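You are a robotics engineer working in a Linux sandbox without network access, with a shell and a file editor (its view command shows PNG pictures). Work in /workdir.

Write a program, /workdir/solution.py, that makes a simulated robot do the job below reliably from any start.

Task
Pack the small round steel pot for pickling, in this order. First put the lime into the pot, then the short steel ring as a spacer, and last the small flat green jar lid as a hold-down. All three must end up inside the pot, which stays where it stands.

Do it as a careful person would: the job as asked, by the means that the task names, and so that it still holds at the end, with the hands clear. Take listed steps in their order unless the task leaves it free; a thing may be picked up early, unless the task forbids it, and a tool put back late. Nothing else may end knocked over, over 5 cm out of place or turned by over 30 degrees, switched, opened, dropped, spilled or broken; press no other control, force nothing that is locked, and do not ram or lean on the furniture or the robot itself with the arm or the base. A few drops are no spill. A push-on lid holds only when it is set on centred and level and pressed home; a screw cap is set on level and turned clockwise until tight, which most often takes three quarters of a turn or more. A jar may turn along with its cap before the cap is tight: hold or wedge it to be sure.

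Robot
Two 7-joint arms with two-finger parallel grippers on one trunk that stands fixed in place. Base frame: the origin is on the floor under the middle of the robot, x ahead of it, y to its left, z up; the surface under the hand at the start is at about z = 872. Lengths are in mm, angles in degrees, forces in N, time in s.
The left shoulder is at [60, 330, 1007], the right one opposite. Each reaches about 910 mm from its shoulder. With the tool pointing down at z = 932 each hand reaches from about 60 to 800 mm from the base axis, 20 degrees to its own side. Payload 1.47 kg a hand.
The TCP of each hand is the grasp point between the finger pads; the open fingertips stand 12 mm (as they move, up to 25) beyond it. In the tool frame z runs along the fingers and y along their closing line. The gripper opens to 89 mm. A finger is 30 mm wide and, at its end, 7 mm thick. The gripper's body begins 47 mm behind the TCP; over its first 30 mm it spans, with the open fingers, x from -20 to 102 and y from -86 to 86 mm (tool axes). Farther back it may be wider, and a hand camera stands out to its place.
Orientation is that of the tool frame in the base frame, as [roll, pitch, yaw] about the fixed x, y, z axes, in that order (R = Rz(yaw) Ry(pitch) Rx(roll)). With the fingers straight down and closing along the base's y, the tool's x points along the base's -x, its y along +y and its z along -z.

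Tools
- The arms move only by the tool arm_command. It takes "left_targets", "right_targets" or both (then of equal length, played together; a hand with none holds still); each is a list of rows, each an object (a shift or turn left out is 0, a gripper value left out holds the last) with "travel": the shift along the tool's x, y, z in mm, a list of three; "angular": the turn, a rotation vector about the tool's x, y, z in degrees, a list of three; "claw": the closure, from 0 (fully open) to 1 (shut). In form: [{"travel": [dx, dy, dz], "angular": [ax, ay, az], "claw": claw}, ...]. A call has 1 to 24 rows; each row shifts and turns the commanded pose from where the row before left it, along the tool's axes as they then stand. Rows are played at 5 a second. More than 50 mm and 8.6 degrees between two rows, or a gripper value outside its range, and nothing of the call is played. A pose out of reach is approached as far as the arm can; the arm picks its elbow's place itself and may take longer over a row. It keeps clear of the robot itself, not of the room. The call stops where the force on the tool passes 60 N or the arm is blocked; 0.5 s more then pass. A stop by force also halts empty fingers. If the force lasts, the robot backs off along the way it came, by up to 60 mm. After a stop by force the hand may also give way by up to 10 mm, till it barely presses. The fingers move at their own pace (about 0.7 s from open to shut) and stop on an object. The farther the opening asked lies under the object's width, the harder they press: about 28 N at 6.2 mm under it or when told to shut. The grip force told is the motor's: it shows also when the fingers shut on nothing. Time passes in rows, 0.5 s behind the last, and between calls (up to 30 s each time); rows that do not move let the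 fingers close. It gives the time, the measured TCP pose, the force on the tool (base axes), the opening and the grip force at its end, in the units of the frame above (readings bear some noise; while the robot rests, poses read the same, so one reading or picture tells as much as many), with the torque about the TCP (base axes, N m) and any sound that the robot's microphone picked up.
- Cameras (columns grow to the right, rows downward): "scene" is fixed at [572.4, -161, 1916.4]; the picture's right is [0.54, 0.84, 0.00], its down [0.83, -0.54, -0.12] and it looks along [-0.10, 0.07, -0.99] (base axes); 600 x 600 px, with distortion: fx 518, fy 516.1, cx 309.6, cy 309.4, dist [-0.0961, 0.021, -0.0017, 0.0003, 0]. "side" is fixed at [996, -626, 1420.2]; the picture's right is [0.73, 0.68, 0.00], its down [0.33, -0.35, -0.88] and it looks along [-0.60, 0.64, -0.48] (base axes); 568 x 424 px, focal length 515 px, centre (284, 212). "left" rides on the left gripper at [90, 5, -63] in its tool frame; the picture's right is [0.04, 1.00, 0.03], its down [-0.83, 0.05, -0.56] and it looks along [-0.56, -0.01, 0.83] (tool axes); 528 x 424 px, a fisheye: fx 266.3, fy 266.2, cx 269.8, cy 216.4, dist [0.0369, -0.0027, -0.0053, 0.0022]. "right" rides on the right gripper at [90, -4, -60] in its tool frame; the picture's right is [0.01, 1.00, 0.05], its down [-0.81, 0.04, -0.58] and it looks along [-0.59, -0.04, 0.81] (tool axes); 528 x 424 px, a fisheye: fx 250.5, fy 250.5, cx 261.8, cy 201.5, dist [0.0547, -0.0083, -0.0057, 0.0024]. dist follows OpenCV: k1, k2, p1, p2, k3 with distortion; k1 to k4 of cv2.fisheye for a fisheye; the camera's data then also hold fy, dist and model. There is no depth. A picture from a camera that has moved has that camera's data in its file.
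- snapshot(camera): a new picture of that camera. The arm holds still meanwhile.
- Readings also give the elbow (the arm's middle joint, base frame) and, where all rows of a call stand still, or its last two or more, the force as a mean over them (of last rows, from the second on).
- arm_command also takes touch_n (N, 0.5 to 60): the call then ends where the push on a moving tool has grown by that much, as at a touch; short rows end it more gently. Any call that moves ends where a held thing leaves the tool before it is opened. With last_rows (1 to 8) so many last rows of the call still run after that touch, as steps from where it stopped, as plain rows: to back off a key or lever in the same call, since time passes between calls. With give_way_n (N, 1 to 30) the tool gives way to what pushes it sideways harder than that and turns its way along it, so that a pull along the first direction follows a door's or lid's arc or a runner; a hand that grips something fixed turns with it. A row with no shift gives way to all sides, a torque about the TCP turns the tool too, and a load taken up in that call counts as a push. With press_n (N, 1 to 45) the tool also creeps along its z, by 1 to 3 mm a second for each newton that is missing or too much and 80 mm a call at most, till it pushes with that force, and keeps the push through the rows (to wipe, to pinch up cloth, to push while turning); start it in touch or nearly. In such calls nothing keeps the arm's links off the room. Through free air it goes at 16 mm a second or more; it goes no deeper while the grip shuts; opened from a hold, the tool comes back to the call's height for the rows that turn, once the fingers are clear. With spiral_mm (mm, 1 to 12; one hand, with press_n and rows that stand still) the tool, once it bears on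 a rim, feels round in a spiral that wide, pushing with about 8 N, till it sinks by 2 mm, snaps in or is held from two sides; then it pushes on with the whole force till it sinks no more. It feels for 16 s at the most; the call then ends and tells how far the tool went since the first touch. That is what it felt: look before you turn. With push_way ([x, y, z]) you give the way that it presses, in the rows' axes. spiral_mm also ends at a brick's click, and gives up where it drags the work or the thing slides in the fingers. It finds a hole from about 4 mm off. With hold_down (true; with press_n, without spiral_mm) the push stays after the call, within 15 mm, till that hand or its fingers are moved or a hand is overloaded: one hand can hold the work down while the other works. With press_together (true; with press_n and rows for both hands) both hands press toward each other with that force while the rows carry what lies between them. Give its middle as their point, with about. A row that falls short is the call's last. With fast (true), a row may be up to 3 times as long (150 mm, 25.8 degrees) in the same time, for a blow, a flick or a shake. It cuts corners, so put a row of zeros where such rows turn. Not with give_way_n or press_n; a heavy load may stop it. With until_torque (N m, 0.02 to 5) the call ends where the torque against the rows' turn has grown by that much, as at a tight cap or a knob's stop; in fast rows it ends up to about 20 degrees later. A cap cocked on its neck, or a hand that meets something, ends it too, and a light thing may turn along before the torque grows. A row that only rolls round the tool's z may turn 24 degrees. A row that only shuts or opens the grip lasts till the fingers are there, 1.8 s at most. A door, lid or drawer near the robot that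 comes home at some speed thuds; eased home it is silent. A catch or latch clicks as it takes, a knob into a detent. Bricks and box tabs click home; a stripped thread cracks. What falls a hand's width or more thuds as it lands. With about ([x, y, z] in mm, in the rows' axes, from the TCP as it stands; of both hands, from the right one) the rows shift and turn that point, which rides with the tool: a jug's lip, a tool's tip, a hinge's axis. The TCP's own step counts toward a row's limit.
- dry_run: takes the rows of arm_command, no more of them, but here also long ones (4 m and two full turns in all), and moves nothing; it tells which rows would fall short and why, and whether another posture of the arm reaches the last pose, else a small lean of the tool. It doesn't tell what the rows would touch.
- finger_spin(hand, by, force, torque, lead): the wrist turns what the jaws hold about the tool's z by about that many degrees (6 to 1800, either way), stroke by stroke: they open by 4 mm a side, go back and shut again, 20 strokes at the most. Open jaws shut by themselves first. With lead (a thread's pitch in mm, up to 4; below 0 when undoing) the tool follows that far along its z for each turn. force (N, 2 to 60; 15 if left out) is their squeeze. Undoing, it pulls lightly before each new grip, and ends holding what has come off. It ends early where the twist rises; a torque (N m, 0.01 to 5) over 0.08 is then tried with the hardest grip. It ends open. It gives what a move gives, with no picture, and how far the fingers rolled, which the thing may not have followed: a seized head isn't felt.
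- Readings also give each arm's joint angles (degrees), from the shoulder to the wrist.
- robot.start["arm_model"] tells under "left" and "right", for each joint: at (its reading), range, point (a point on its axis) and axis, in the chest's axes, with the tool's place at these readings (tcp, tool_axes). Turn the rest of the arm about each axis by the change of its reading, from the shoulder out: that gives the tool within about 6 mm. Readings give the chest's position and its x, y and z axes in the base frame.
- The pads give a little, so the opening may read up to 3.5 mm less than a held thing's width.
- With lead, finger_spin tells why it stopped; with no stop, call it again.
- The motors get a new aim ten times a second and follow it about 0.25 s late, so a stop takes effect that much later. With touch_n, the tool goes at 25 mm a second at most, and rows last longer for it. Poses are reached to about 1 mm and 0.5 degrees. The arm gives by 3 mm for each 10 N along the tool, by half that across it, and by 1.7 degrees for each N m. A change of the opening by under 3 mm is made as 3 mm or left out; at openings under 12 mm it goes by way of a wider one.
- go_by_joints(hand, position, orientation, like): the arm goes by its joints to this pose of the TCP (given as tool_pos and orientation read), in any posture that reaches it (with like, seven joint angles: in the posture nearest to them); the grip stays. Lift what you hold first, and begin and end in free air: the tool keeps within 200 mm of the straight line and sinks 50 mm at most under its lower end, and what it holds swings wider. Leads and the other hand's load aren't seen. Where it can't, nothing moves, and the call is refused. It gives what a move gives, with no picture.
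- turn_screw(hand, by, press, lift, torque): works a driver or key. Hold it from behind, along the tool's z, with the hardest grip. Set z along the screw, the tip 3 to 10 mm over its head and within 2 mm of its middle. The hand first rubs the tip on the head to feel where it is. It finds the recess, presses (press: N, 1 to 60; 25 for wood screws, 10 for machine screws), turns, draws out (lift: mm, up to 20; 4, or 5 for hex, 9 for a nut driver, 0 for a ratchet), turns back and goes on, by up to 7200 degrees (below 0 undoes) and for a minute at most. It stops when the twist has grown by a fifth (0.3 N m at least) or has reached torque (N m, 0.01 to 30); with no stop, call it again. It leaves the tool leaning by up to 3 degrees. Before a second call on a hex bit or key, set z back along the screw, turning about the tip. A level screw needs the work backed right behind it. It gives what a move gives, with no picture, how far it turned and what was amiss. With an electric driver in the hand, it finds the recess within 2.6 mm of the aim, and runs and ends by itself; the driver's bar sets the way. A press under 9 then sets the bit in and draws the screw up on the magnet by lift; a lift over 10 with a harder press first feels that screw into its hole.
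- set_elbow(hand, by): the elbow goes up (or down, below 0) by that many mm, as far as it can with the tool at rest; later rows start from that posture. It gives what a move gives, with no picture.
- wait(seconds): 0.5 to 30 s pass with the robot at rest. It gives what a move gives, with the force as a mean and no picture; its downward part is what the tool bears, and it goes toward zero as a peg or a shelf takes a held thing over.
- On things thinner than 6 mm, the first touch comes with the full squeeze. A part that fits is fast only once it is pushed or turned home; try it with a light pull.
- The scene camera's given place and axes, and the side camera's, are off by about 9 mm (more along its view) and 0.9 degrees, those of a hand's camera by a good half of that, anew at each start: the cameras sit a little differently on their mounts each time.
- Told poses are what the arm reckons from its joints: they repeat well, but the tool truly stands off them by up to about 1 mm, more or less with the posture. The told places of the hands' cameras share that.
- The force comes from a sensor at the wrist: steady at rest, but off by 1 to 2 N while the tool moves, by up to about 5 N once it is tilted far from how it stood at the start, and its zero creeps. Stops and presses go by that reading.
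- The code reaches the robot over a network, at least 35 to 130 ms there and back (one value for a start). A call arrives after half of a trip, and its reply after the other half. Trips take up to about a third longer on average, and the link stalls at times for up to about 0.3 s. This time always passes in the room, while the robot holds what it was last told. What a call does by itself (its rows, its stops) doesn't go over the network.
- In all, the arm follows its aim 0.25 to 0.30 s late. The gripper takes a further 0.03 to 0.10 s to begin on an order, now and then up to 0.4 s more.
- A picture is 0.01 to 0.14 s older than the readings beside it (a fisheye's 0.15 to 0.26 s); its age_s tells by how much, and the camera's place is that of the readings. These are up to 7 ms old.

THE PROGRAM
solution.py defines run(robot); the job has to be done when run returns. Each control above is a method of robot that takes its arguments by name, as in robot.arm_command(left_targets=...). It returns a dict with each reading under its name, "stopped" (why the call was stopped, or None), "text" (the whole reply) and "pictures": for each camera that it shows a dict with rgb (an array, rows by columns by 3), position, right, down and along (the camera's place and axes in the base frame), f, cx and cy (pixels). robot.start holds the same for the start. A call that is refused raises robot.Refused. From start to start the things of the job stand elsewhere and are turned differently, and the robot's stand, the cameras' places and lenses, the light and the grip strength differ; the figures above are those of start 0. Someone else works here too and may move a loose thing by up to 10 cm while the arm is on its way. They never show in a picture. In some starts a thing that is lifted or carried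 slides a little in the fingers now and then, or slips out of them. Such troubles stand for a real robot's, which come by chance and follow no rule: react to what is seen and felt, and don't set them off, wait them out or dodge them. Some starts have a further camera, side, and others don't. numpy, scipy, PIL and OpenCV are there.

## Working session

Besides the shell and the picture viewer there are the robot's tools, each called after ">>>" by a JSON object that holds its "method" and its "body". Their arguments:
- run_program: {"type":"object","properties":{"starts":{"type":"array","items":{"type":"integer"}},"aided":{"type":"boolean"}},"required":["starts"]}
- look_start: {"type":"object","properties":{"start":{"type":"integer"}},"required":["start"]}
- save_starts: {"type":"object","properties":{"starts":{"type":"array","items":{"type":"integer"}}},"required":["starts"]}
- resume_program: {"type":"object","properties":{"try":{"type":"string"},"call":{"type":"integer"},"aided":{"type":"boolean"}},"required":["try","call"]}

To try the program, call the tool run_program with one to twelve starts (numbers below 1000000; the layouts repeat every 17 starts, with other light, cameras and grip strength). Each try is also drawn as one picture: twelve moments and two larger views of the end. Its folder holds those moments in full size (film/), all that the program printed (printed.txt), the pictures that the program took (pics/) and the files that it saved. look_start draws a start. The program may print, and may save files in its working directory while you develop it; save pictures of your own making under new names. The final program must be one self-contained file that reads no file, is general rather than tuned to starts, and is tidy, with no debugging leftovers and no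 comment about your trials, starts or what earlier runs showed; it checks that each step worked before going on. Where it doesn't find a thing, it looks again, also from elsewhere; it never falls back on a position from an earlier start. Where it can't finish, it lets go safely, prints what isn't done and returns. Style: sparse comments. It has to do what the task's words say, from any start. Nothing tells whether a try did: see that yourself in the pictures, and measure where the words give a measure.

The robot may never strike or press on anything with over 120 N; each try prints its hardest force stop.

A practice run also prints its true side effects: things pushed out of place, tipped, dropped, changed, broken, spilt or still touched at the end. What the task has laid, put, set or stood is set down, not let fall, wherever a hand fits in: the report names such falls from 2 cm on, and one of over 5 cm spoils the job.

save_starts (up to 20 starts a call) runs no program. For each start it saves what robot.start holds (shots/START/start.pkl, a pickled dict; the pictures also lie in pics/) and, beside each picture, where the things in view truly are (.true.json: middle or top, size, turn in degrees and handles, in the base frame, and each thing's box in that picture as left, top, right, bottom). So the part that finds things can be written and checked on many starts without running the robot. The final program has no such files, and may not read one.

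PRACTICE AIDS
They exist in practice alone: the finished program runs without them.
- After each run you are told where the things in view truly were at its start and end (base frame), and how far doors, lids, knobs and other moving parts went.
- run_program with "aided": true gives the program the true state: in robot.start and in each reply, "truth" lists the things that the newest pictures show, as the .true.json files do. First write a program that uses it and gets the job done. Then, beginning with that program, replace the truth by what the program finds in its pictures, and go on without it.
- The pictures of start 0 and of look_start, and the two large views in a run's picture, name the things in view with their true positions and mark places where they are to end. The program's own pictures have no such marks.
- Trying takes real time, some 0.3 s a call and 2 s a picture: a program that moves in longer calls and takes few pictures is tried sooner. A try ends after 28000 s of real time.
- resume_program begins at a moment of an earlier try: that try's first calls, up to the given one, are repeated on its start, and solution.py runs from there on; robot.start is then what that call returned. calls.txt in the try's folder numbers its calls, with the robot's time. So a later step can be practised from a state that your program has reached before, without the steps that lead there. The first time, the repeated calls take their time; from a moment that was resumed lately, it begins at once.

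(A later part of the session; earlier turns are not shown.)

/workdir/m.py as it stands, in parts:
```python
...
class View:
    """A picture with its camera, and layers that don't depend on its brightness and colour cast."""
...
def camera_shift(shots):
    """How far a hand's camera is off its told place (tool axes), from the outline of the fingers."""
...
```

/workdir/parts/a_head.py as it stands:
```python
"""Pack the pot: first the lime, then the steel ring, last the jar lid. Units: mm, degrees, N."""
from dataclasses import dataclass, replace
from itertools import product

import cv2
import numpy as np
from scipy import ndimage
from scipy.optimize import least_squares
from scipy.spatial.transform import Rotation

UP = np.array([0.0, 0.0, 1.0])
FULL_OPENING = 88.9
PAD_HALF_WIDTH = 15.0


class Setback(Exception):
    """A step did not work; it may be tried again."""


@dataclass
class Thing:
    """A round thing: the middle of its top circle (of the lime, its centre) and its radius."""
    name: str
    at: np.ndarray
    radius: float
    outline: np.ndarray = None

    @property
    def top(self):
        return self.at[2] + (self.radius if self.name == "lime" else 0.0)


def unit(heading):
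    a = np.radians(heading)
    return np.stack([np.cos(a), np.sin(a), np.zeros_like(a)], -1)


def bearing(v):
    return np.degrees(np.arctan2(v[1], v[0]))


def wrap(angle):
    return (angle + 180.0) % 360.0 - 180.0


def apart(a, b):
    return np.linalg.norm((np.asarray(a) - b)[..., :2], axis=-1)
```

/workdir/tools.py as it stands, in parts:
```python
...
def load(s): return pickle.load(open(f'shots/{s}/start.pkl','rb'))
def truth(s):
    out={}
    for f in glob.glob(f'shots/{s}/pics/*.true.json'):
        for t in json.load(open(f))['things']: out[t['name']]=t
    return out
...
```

```bash
cd /workdir && cat parts/c_arm.py parts/x_aided.py; cat tools.py show.py
```

```text
# ---------------------------------------------------------------- the arms

def axes(angles):
    """Tool axes for (heading, tilt, spin): the fingers lean from straight down toward the heading."""
    heading, tilt, spin = angles
    return Rotation.from_euler("ZYZ", [heading, -tilt, spin], degrees=True).as_matrix() * [1, -1, -1]


def tip_reach(opening):
    """How far the fingertips stand beyond the TCP; they swing on 55 mm links."""
    return np.sqrt(55.0 ** 2 - (opening / 2 - 9.0) ** 2) - 29.9


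def box_points(xs, ys, zs):
    ticks = [np.linspace(a, b, int(np.ceil(abs(b - a) / 12)) + 1) for a, b in (xs, ys, zs)]
    return np.stack(np.meshgrid(*ticks), -1).reshape(-1, 3)


def finger_points(opening):
    y, z = opening / 2, tip_reach(opening)
    one = np.vstack([box_points((-15, 15), (y, y + 7), (z - 40, z)),
                     box_points((-8, 8), (y, y + 13), (z - 40, z - 11)),
                     box_points((-13, 13), (y, y + 20), (z - 56, z - 42)),
                     box_points((-8, 8), (y, y + 33), (z - 70, z - 55)),
                     box_points((-8, 8), (y, 50 + 0.8 * y), (-85, z - 72))])
    return np.vstack([one, one * [1, -1, 1]])


HAND_POINTS = np.vstack([box_points((-24, 30), (-52, 52), (-80, -47)),
                         box_points((-33, 35), (-50, 50), (-150, -80)),
                         box_points((-58, -33), (-20, 20), (-122, -84)),
                         box_points((72, 108), (-20, 20), (-92, -47)),
                         box_points((35, 72), (-8, 8), (-130, -85)),
                         box_points((-39, 39), (-25, 25), (-285, -150)),
                         box_points((-25, 25), (-45, 45), (-285, -150))])


def gap(points, thing):
    """Distance of each point from an upright thing; the pot bulges below its rim."""
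    below = thing.top - points[:, 2]
    radius = thing.radius + 2.0
    if thing.name == "pot":
        radius = radius + 0.3 * thing.radius * (1 - (1 - np.clip(below / thing.radius, 0, 1)) ** 2)
    beside = apart(points, thing.at) - radius
    return np.where(below < 0, np.hypot(np.maximum(beside, 0), below), np.maximum(beside, -below))


class Arm:
    def __init__(self, robot, side):
        self.robot, self.side = robot, side
        model = robot.start["arm_model"][side]
        shoulder, elbow, wrist = np.array(model["point"])[[1, 3, 5]]
        self.shoulder = shoulder @ np.array(robot.start["chest axes"]) + robot.start["chest position"]
        self.upper, self.fore = np.linalg.norm(elbow - shoulder), np.linalg.norm(wrist - elbow)
        hand = np.array(model["tcp"]) - wrist
        self.hand_along = abs(hand @ model["axis"][6])
        self.hand_across = np.sqrt(hand @ hand - self.hand_along ** 2)
        self.read(robot.start)
        out = self.heading_to(self.pos)
        self.angles = np.array([out + wrap(bearing(self.axes[:, 0]) - out), 0.0, 0.0])

    def read(self, reply):
        self.pos = np.array(reply[self.side + "_tool_pos"], float)
        self.axes = Rotation.from_euler("xyz", reply[self.side + "_orientation"], degrees=True).as_matrix()
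        self.opening = reply[self.side + "_opening"]
        self.squeeze = reply[self.side + "_grasp_force"]

    def heading_to(self, point):
        return bearing(point - self.shoulder)

    def wrist(self, pos, angles):
        z = axes(angles)[:, 2]
        back = pos - self.hand_along * z
        inward = self.shoulder - back
        inward -= (inward @ z) * z
        return back + self.hand_across * inward / np.linalg.norm(inward)

    def reaches(self, pos, angles, spare=5.0):
        return np.linalg.norm(self.wrist(pos, angles) - self.shoulder) < self.upper + self.fore - spare

    def clearance(self, pos, angles, opening, things, counter):
        """Least distance of the hand and forearm from the things and, fingers apart, from the counter."""
        turn = axes(angles)
        wrist = self.wrist(pos, angles)
        span = np.linalg.norm(wrist - self.shoulder)
        out = (wrist - self.shoulder) / span
        along = min((span ** 2 + self.upper ** 2 - self.fore ** 2) / (2 * span), self.upper)
        elbow = self.shoulder + along * out + 0.8 * np.sqrt(self.upper ** 2 - along ** 2) * UP
        across = np.cross(out, turn[:, 2])
        across /= np.linalg.norm(across)
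        forearm = np.array([wrist + t * (elbow - wrist) + s * across
                            for t, s in product(np.linspace(0, 0.8, 9), (-65, -30, 0, 30, 65))])
        body = pos + HAND_POINTS @ turn.T
        hand = np.vstack([body, pos + finger_points(opening) @ turn.T])
        gaps = [body[:, 2].min() - counter, forearm[:, 2].min() - 45 - counter]
        for thing in things:
            gaps += [gap(hand, thing).min(), gap(forearm, thing).min() - 45]
        return min(gaps)

    def leaned(self, pos, angles, spare=3.0):
        """The same angles with as much more tilt as the reach needs."""
        heading, tilt, spin = angles
        while tilt < 85 and not self.reaches(pos, (heading, tilt, spin), spare):
            tilt += 0.5
        return np.array([heading, tilt, spin], float)

    def play(self, rows, **options):
        for i in range(0, len(rows), 24):
            reply = self.robot.arm_command(**{self.side + "_targets": rows[i:i + 24]}, **options)
            self.read(reply)
            if reply["stopped"]:
                return reply["stopped"]
        return None

    def go(self, pos, angles=None, step=36.0, settle=False, **options):
        """Move along a straight line; returns why the move stopped early, or None."""
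        angles = self.angles if angles is None else np.array(angles, float)
        start, first = self.pos, self.angles
        count = int(np.ceil(max(np.linalg.norm(pos - start) / step, np.abs(angles - first).sum() / 7, 1)))
        shares = np.arange(1, count + 1) / count
        if step > 10 and count > 1:
            shares = np.sort(np.append(shares, [0.3 / count, 1 - 0.3 / count]))
        rows, at, turn = [], self.pos, self.axes
        for share in shares:
            to = start + share * (pos - start)
            aim = axes(self.leaned(to, first + share * (angles - first)))
            swing = Rotation.from_matrix(turn.T @ aim).as_rotvec(degrees=True)
            parts = int(np.linalg.norm(swing) // 8.4) + 1
            for _ in range(parts):
                rows.append({"travel": (turn.T @ (to - at) / parts).tolist(), "angular": (swing / parts).tolist()})
                turn = turn @ Rotation.from_rotvec(swing / parts, degrees=True).as_matrix()
            at = to
        stopped = self.play(rows + [{"travel": [0, 0, 0]}] * (2 if settle else 0), **options)
        way = np.linalg.norm(pos - start)
        done = min(np.linalg.norm(self.pos - start) / way, 1.0) if stopped and way > 1 else 1.0
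        self.angles = self.leaned(self.pos, first + done * (angles - first))
        return stopped

    def set_opening(self, opening):
        self.play([{"claw": float(np.clip(1 - opening / FULL_OPENING, 0, 1))}])


import pickle
SHOTS=[]
N={'lime':'lime','pot':'steel grease pot','ring':'biscuit ring','lid':'jar lid'}
def run(robot):
    T={t['name']:t for t in robot.start['truth']}
    arms={s:Arm(robot,s) for s in ('left','right')}
    def shot(cam,tag):
        r=robot.snapshot(camera=cam);T.update({t['name']:t for t in r['truth']})
        a=arms.get(cam)
        SHOTS.append(dict(tag=tag,cam=cam,pic=r['pictures'][cam],truth={k:T[v] for k,v in N.items()},arm=a and (a.pos,a.axes,a.opening)))
        pickle.dump(SHOTS,open('shots.pkl','wb'))
    def thing(n):
        t=T[N[n]];c=np.array(t['centre'])
        if n=='lime': return Thing(n,c,t['size'][0]*.46)
        c[2]=t['foot_top_z'][1]
        return Thing(n,c,t['size'][1]*(.405 if n=='pot' else .5))
    z0=T[N['pot']]['foot_top_z'][0];pot=thing('pot')
    def state(tag):
        print(tag,{n:((np.array(T[N[n]]['centre'])-[*pot.at[:2],z0]).tolist(),T[N[n]]['tilt']) for n in N})
    def travel(a,pos,an):
        z=max(pot.top+85,min(pos[2],a.pos[2]))
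        if a.pos[2]<z-2: a.go(np.array([*a.pos[:2],z]))
        a.go(np.array([*pos[:2],max(z,pos[2])]),an,settle=True)
        if pos[2]<z: a.go(pos,an,settle=True)
    def view(a,c,tag,d=220,sides=(-55,55),t0=20):
        h=a.heading_to(c)
        for s in sides:
            for t in range(t0,80,2):
                p=c-axes((h,t,0))@(np.array([90,s,-62])+d*np.array([-.57,0,.82]))
                if a.reaches(p,(h,t,0),15): break
            travel(a,p,(h,t,0));shot(a.side,tag)
    def park(a):
        s=np.sign(a.shoulder[1]);travel(a,np.array([300,s*420,z0+380.]),(s*30,0,0))
    for a in arms.values(): park(a)
    shot('scene','parked')
    a=min(arms.values(),key=lambda a:apart(a.shoulder,pot.at))
    view(a,pot.at,'pot',190)
    hp=a.heading_to(pot.at);tp=a.leaned(pot.at+45*UP,(hp,0,0),6)[1]
    left=['lime','ring','lid']
    for n in list(left):
        left.remove(n)
        a.set_opening(89)
        view(a,thing(n).at,n)
        th=thing(n);pot=thing('pot');others=[pot]+[thing(k) for k in left];h=a.heading_to(th.at)
        best=None
        op={'lime':2*th.radius+28,'ring':26,'lid':2*th.radius+17}[n]
        for t,dh,side in product(range(0,62,2),range(-90,91,10),(1,-1) if n=='ring' else (0,)):
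            if n!='lime' and t<tp-2: continue
            an=(h+dh,t,0);R=axes(an);k=np.tan(np.radians(t+.01))
            if n=='lid': pos=np.array([*th.at[:2],z0])-unit(h+dh)*np.clip(1.5*(1/k-k),-3,15)-R@[-15,0,tip_reach(op)]
            if n=='lime': pos=th.at-R@[0,0,tip_reach(43)-5]
            if n=='ring': pos=th.at-R@[0,side*(th.radius-3),tip_reach(6)-7]-6*UP
            if not a.reaches(pos,an,7): continue
            c=a.clearance(pos,an,op,others,z0);sc=min(c,20)-.3*t-.02*abs(dh)
            if best is None or sc>best[0]: best=(sc,c,pos,an,side)
        sc,c,pos,an,side=best;R=axes(an);print(n,a.side,'clear',c,an,side)
        if c<3: continue
        a.set_opening(op)
        travel(a,pos+45*UP,an);shot(a.side,n+' low')
        if n=='lid':
            print(a.go(pos-4*UP,an,step=3,touch_n=3),a.pos-pos)
            a.go(a.pos+UP*1.0-R[:,2]*(tip_reach(2*th.radius)-tip_reach(op)))
        else: print(a.go(pos,an,step=5,touch_n=4))
        a.set_opening(0);print('grip',a.opening,a.squeeze);shot(a.side,n+' grip')
        a.go(a.pos+40*UP,step=15);shot(a.side,n+' lifted');state('lifted')
        held=a.axes.T@(np.array(T[N[n]]['centre'])-a.pos);w=a.opening;print('held',held,w)
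        an=(hp,tp if n=='lime' else an[1],0);R=axes(an)
        if n=='lid': pos=pot.at+6*UP-R@held
        else: pos=pot.at+(28 if n=='lime' else 20)*UP-R@held+R[:,1]*side*4
        travel(a,pos+25*UP,an);shot(a.side,n+' over')
        print(a.go(pos,an,step=4,touch_n=3))
        if n!='lid':
            print(a.go(pot.at-R@[0,held[1]-side*5,tip_reach(w)-10],an,step=4,touch_n=3))
            print(a.go(pot.at-R@[0,held[1]-side*9,tip_reach(w)-50],an,step=3,touch_n=2.5))
            print('tip depth',pot.top-(a.pos+R@[0,0,tip_reach(w)])[2],a.opening)
            a.go(a.pos-3*R[:,2])
        shot(a.side,n+' in');state('before release')
        a.set_opening(w+{'lime':5,'ring':8,'lid':10}[n]);print('open',a.opening)
        a.go(a.pos-45*R[:,2]+5*UP,step=10)
        a.go(a.pos+30*UP);a.set_opening(89)
        view(a,pot.at,'after '+n,170,(0,),34);state('after')
    park(a)
import pickle,json,glob,numpy as np,cv2
def load(s): return pickle.load(open(f'shots/{s}/start.pkl','rb'))
def truth(s):
    out={}
    for f in glob.glob(f'shots/{s}/pics/*.true.json'):
        for t in json.load(open(f))['things']: out[t['name']]=t
    return out
def project(c,P):
    P=np.asarray(P,float);d=P-np.asarray(c['position'])
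    x,y,z=d@np.asarray(c['right']),d@np.asarray(c['down']),d@np.asarray(c['along'])
    m=c.get('model');k=c.get('dist')
    if m=='fisheye':
        r=np.hypot(x,y)+1e-9;t=np.arctan2(r,z);s=t*(1+k[0]*t**2+k[1]*t**4+k[2]*t**6+k[3]*t**8)/r;x,y=x*s,y*s
    else:
        x,y=x/z,y/z
        if k is not None:
            r=x*x+y*y;g=1+k[0]*r+k[1]*r*r+k[4]*r**3
            x,y=x*g+2*k[2]*x*y+k[3]*(r+2*x*x),y*g+k[2]*(r+2*y*y)+2*k[3]*x*y
    return np.stack([c['cx']+c['f']*x,c['cy']+c.get('fy',c['f'])*y],-1)
def crop(c,P,half,size=300):
    u=project(c,P);d=np.linalg.norm(np.asarray(P)-c['position']);h=half*c['f']/d
    s=size/(2*h);M=np.array([[s,0,size/2-s*u[0]],[0,s,size/2-s*u[1]]])
    return cv2.warpAffine(c['rgb'],M,(size,size),flags=cv2.INTER_CUBIC)
def sheet(name,ims,n):
    ims=list(ims)
    while len(ims)%n: ims.append(np.zeros_like(ims[0]))
    cv2.imwrite(name,np.vstack([np.hstack(ims[i:i+n]) for i in range(0,len(ims),n)])[:,:,::-1])
import sys
from tools import *
S=pickle.load(open(f'runs/{sys.argv[1]}/shots.pkl','rb'))
idx=eval(sys.argv[2]) if len(sys.argv)>2 else range(len(S))
n=int(sys.argv[3]) if len(sys.argv)>3 else 5
w=min(528,1600//n)
ims=[]
for i in idx:
    im=cv2.resize(S[i]['pic']['rgb'],(w,w*424//528),interpolation=cv2.INTER_AREA);cv2.putText(im,f"{i} {S[i]['tag']}",(5,15),0,.5,(255,255,0),1);ims.append(im)
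sheet('v/a.png',ims,n)
```

```bash
cd /workdir && cat t.py t2.py feas2.py; python3 show.py 004_start0 "range(0,24)" 6
```

```text
import os;os.system('cat parts/a_head.py parts/b_see.py parts/c_arm.py > m.py')
from tools import *
from m import *
import time
np.set_printoptions(precision=1,suppress=True,linewidth=200,floatmode='fixed',sign=' ')
E={}
for r in (7,1,2,3,4,5,11,14,16,24):
    S=pickle.load(open(f'runs/011_start{r}/shots.pkl','rb'));t0=time.time()
    sh=camera_shift([(View(s['pic']),*s['arm']) for s in S[1:3]]);sh2=camera_shift([(View(s['pic']),*s['arm']) for s in S[5:7]])
    def V(s):
        v=View(s['pic']);v.position+=s['arm'][1]@sh;return v
    z0=S[0]['truth']['pot']['foot_top_z'][0];o=f'{r:2} {sh} {sh2-sh}'
    for i,n in ((1,'pot'),(3,'ring'),(5,'lid'),(7,'lime')):
        t=S[i]['truth'][n];c=np.array([*t['centre'][:2],t['foot_top_z'][1] if n!='lime' else t['centre'][2]]);vs=[V(S[i]),V(S[i+1])];k=KINDS[n]
        if n=='lime': th=matched_blobs(*vs,level_grid(c,150,1),8)[0];sc=0
        else:
            sc,th=best_circle(vs,n,c+[9,9,0],50,z0+np.arange(*k.heights,3),np.arange(*k.radii));th=refine_circle(vs,th)
        E.setdefault(n,[]).append([*(th.at-c),200*th.radius/t['size'][1]]);o+=f' {sc:.2f}{np.array(E[n][-1])}'
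    print(o,round(time.time()-t0))
for n in E: print(n,np.mean(E[n],0),np.std(E[n],0))
import os;os.system('cat parts/a_head.py parts/b_see.py parts/c_arm.py > m.py')
from tools import *
from m import *
import m,sys
N={'lime':'lime','pot':'steel grease pot','ring':'biscuit ring','lid':'jar lid'}
M={n:[] for n in N};ims=[]
for s in range(60):
    d=load(s);T=truth(s);z0=T[N['pot']]['foot_top_z'][0]
    v=View(d['pictures']['scene']);F={}
    for n in N:
        cs=candidates(v,n,np.array([600,0,0.]),550,z0)
        e=[round(float(apart(t.at,T[N[n]]['centre']))) for t in cs]
        if not e or e[0]>45: print(s,n,e,m.RK[:4])
        else: F[n]=cs[0]
        if n!='lime': M[n].append((m.RK+[0,0])[:2])
        elif len(cs)>1: print(s,'limes',e)
    if 20<=s<44:
        b=BareCounter(v,np.array([600,0,0.]),z0,F.values());u=v.project(b.grid).astype('f4');im=cv2.remap(d['pictures']['scene']['rgb'],u[...,0],u[...,1],1)
        im[b.distance<3]=(255,0,0);ims.append(cv2.resize(im[120:540,30:570],(270,210),interpolation=cv2.INTER_AREA))
sheet('v/a.png',ims,6)
for n in M:
    if M[n]: print(n,np.percentile(M[n],[0,10,50,90,100],axis=0).T.round(2).tolist())
from tools import load,truth
from m import *
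from scipy.optimize import differential_evolution as de
for s in (14,16,1):
    class R: start=load(s)
    T=truth(s);p=T['steel grease pot'];z0,rim=p['foot_top_z']
    pot=Thing('pot',np.array([*p['centre'][:2],rim]),p['size'][1]*.405)
    lid=np.array([*T['jar lid']['centre'][:2],z0+11.]);r=T['jar lid']['size'][0]/2
    a=Arm(R,'right');h=a.heading_to(lid)
    for op in (0,45,88):
      for off in (0,.4,.7):
        F=finger_points(op)
        def f(v):
            an=(h+v[0],v[1],v[2]);P=F@axes(an).T;pos=lid+off*r*unit(v[3])-P[P[:,2].argmin()]
            over=max(0,np.linalg.norm(a.wrist(pos,an)-a.shoulder)-645)
            return -a.clearance(pos,an,op,[pot],z0)+5*over
        o=de(f,[(-70,70),(10,85),(-130,130),(0,360)],maxiter=40,popsize=12,seed=1,polish=False)
        print(s,op,off,round(-o.fun,1),o.x.round())
```

View /workdir/start0/pics/000_scene.png

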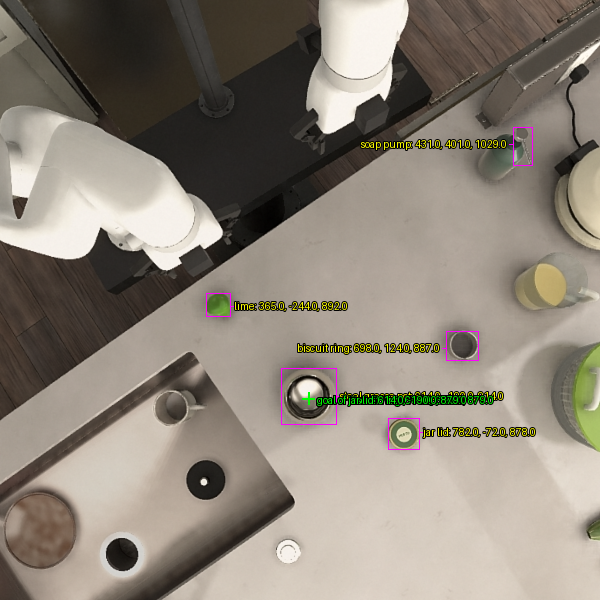

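View /workdir/v/a.png

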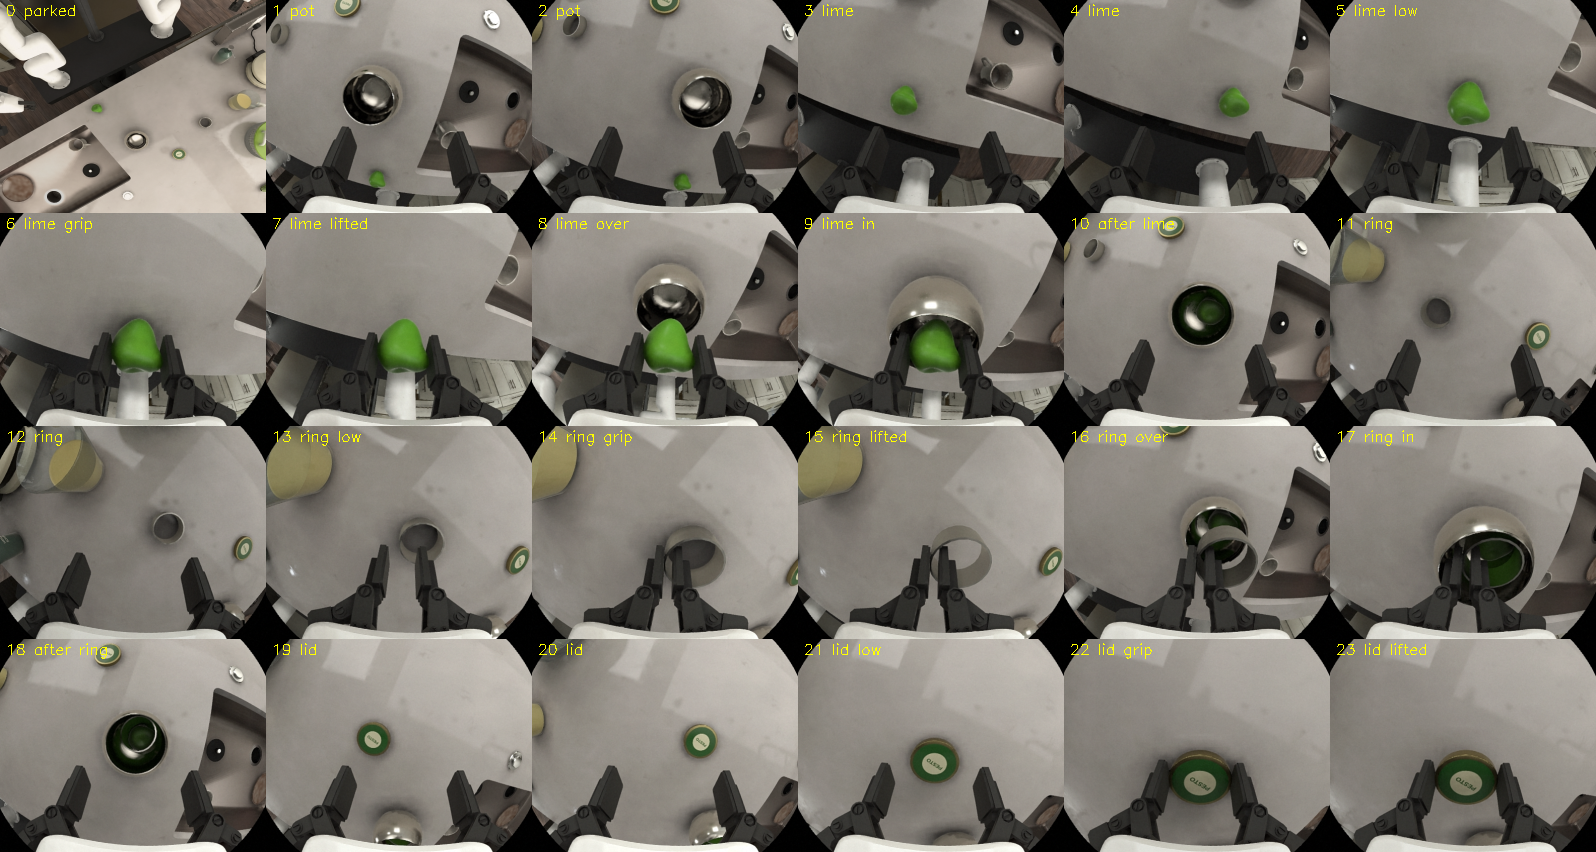

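```bash
cd /workdir && cat > t3.py <<'E'
from tools import *
N={'lime':'lime','pot':'steel grease pot','ring':'biscuit ring','lid':'jar lid'}
for s in range(17):
    T=truth(s);d=load(s)
    z0=T[N['pot']]['foot_top_z'][0]
    print(s,z0,{k:[int(x) for x in T[v]['centre'][:2]] for k,v in N.items()},[int(x) for x in d['left_tool_pos']],[int(x) for x in d['right_tool_pos']])
for s in (0,1,14):
    T=truth(s)
    for k,t in T.items(): print(s,k,t['centre'],t.get('size'),t.get('foot_top_z'))
E
python3 t3.py
```

```text
0 872.0 {'lime': [365, -244], 'pot': [614, -190], 'ring': [698, 124], 'lid': [782, -72]} [313, 65, 1244] [331, -208, 1167]
1 872.0 {'lime': [468, -15], 'pot': [711, -115], 'ring': [422, 127], 'lid': [819, -118]} [353, 168, 1215] [345, -184, 1231]
2 983.0 {'lime': [791, 84], 'pot': [595, 110], 'ring': [478, 224], 'lid': [914, 148]} [256, 191, 1321] [401, -539, 1268]
3 862.0 {'lime': [580, 32], 'pot': [608, -97], 'ring': [478, 167], 'lid': [780, -37]} [346, 182, 1210] [360, -153, 1219]
4 871.0 {'lime': [469, -4], 'pot': [543, -235], 'ring': [545, -115], 'lid': [696, -146]} [381, 90, 1167] [301, -249, 1244]
5 886.0 {'lime': [385, -123], 'pot': [574, -69], 'ring': [430, 57], 'lid': [800, -109]} [377, 105, 1227] [344, -187, 1251]
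6 865.0 {'lime': [467, -259], 'pot': [612, -39], 'ring': [286, 153], 'lid': [728, -54]} [363, 145, 1214] [331, -207, 1238]
7 977.0 {'lime': [582, -302], 'pot': [608, -67], 'ring': [481, 119], 'lid': [924, -148]} [308, 83, 1283] [327, -214, 1262]
8 890.0 {'lime': [726, -193], 'pot': [565, 65], 'ring': [691, 163], 'lid': [811, 6]} [354, 166, 1232] [375, -111, 1236]
9 969.0 {'lime': [455, -315], 'pot': [799, -66], 'ring': [685, -18], 'lid': [936, -243]} [309, 83, 1254] [273, -168, 1303]
10 861.0 {'lime': [317, -171], 'pot': [571, -58], 'ring': [398, 167], 'lid': [739, 4]} [416, 202, 1155] [360, -153, 1239]
11 856.0 {'lime': [555, 47], 'pot': [579, -61], 'ring': [418, 113], 'lid': [847, 0]} [340, 193, 1192] [360, -153, 1230]
12 848.0 {'lime': [615, -165], 'pot': [721, -145], 'ring': [680, 86], 'lid': [847, -16]} [379, 100, 1157] [361, -152, 1224]
13 886.0 {'lime': [294, 20], 'pot': [593, -21], 'ring': [646, 145], 'lid': [747, -61]} [348, 179, 1255] [301, -108, 1282]
14 984.0 {'lime': [695, -489], 'pot': [798, -335], 'ring': [859, -221], 'lid': [931, -300]} [390, 29, 1290] [182, -597, 1268]
15 859.0 {'lime': [349, -51], 'pot': [589, -40], 'ring': [701, 102], 'lid': [788, 6]} [372, 119, 1247] [372, -120, 1236]
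16 956.0 {'lime': [528, -226], 'pot': [732, -30], 'ring': [759, 83], 'lid': [890, -34]} [359, 156, 1239] [335, -202, 1239]
0 lime [365.0, -244.0, 892.0] [49.0, 49.0, 46.0] [860.0, 925.0]
0 steel grease pot [614.0, -190.0, 914.0] [106.0, 101.0, 84.0] [872.0, 956.0]
0 biscuit ring [698.0, 124.0, 887.0] [57.0, 54.0, 29.0] [872.0, 901.0]
0 jar lid [782.0, -72.0, 878.0] [61.0, 61.0, 10.0] [872.0, 883.0]
0 soap pump [431.0, 401.0, 1029.0] None None
1 lime [468.0, -15.0, 892.0] [50.0, 50.0, 46.0] [860.0, 925.0]
1 steel grease pot [711.0, -115.0, 914.0] [107.0, 102.0, 84.0] [872.0, 956.0]
1 biscuit ring [422.0, 127.0, 887.0] [57.0, 55.0, 29.0] [872.0, 901.0]
1 jar lid [819.0, -118.0, 877.0] [61.0, 61.0, 11.0] [872.0, 883.0]
1 soap pump [551.0, 383.0, 1030.0] None None
1 hand soap dispenser [547.0, 393.0, 937.0] [65.0, 65.0, 129.0] [872.0, 1001.0]
14 lime [695.0, -489.0, 1006.0] [55.0, 55.0, 51.0] [973.0, 1039.0]
14 steel grease pot [798.0, -335.0, 1031.0] [119.0, 114.0, 94.0] [984.0, 1077.0]
14 biscuit ring [859.0, -221.0, 1000.0] [64.0, 61.0, 32.0] [984.0, 1016.0]
14 jar lid [931.0, -300.0, 989.0] [68.0, 68.0, 12.0] [984.0, 995.0]
14 soap pump [644.0, 324.0, 1159.0] None None
14 dishwasher program dial [422.0, -94.0, 864.0] None None
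```

```bash
cd /workdir && python3 t.py; cat > t4.py <<'E'
from tools import *
from m import *
np.set_printoptions(precision=1,suppress=True,linewidth=200,floatmode='fixed',sign=' ')
print(load(3)['text'][:300])
for r in (7,1,2,5,14,24):
    S=pickle.load(open(f'runs/011_start{r}/shots.pkl','rb'))
    print(r,[camera_shift([(View(s['pic']),*s['arm']) for s in S[i:i+2]]) for i in (1,3,7)],[S[i]['cam'] for i in (1,3,7)])
S=pickle.load(open(f'runs/004_start0/shots.pkl','rb'))
print([camera_shift([(View(s['pic']),*s['arm']) for s in S[i:i+2]]) for i in (1,3)])
E
python3 t4.py
```

```text
 7 [-5.5  2.5  9.8] [-0.6  0.0  0.6] 0.97[-1.3 -0.0 -0.5 78.3] 0.99[ -0.8  -0.2   0.5 100.2] 0.93[ -1.0   0.5   1.3 100.3] 0.00[-1.0  1.1  7.9 98.1] 4
 1 [-1.4  0.5  0.9] [ 0.1 -0.2 -0.1] 0.97[-1.3 -1.5 -1.1 78.0] 0.96[-0.8 -2.6 -1.1 99.7] 0.96[ -1.6  -1.6  -0.6 100.8] 0.00[-2.8 -2.3  2.0 99.7] 3
 2 [ 1.6 -1.4 -4.1] [-0.1 -0.1 -0.4] 0.95[-0.3  0.2 -0.5 78.5] 1.00[  0.5  -0.1  -1.4 101.0] 0.90[ 1.0  0.2 -1.5 99.7] 0.00[ 0.4 -1.8  7.7 96.5] 4
 3 [-2.5 -0.7  0.9] [-0.2  0.1  1.3] 0.96[-1.5  0.4  0.2 77.9] 0.99[ -1.1   0.3   0.6 100.5] 0.91[-1.1  1.1  0.4 98.9] 0.00[-0.6  0.1  4.3 97.3] 3
 4 [-4.0 -3.8 -1.8] [ 0.3 -0.0 -0.2] 0.97[ 0.2  0.9 -2.3 77.8] 0.98[ 0.5  1.7 -1.1 99.4] 0.93[ 0.2  1.9 -0.4 98.7] 0.00[-0.3  1.4  1.8 98.4] 4
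 5 [-1.6  3.2  5.1] [-0.4 -0.0 -0.4] 0.97[ 0.5 -0.4  0.4 78.9] 0.96[  0.1  -0.3   0.0 102.2] 0.96[   0.2    0.4    3.0  101.0] 0.00[-0.6  0.4  4.9 99.1] 4
11 [ 1.1  0.9 -8.6] [ 0.0 -0.2  0.1] 0.91[-0.6 -0.7 -2.0 78.5] 0.99[  0.8  -1.5  -1.2 100.4] 0.90[-0.1 -1.2  0.7 99.9] 0.00[  0.8   0.5   7.0  97.4] 3
14 [-1.6 -1.0  2.2] [ 0.1 -0.2 -0.0] 0.95[  0.5   1.0   0.3  78.3] 0.99[   1.1    0.1    0.5  100.3] 0.94[   0.5    0.0    1.2  100.3] 0.00[   0.2    0.4    6.5  100.5] 3
16 [  1.5  -2.8 -11.3] [-0.1  0.1  0.8] 0.95[ 0.7 -0.6 -0.7 77.7] 0.98[  0.8   0.8   0.4  98.3] 0.89[ 0.4 -0.0  0.3 99.4] 0.00[ 0.2 -1.0  5.7 98.1] 3
24 [ 4.2  4.3 -7.7] [ 0.3  0.0  0.4] 0.96[ 0.1  0.9 -0.9 78.0] 0.99[  0.4   1.0  -1.0 100.2] 0.95[ 0.1  1.0 -1.5 99.6] 0.00[-0.6  2.3  5.7 98.2] 3
pot [-0.3 -0.0 -0.7 78.2] [ 0.8  0.8  0.8  0.4]
ring [  0.1  -0.1  -0.4 100.2] [ 0.7  1.2  0.8  1.0]
lid [-0.1  0.2  0.3 99.9] [ 0.8  1.0  1.3  0.7]
lime [-0.4  0.1  5.4 98.3] [ 0.9  1.4  2.0  1.1]
t: 0.0
left_tool_pos: [346.0, 182.8, 1210.0]
left_orientation: [-179.9, 0.1, 179.9]
left_wrist_force: [0.0, 0.0, 0.0]
left_torque: [0.0, 0.0, 0.0]
left_opening: 88.8
left_grasp_force: 0.0
left_joint angles: [45.5, -24.0, -12.1, 98.9, -5.0, 104.5, -146.9]
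left_elbow: [17.0, 388.9, 1294.9]
right_tool_
7 [array([-5.5,  2.5,  9.8]), array([-6.8,  3.0,  9.9]), array([-5.8,  2.3,  9.3])] ['right', 'right', 'right']
1 [array([-1.4,  0.5,  0.9]), array([-3.0,  0.8,  2.8]), array([ 0.3, -0.1, -0.6])] ['right', 'right', 'right']
2 [array([ 1.6, -1.4, -4.1]), array([ 1.3, -1.6, -3.9]), array([ 1.8, -1.6, -4.4])] ['left', 'left', 'left']
5 [array([-1.6,  3.2,  5.1]), array([-0.1,  3.0,  3.8]), array([-5.6,  4.9,  9.0])] ['right', 'right', 'right']
14 [array([-1.6, -1.0,  2.2]), array([-1.6, -1.4,  2.4]), array([-1.8, -1.3,  2.4])] ['right', 'right', 'right']
24 [array([ 4.2,  4.3, -7.7]), array([  8.9,   2.3, -12.1]), array([ 4.3,  4.3, -7.5])] ['right', 'right', 'right']
[array([ 1.4,  2.3,  4.7]), array([ 4.8, -0.3, -0.7])]
```

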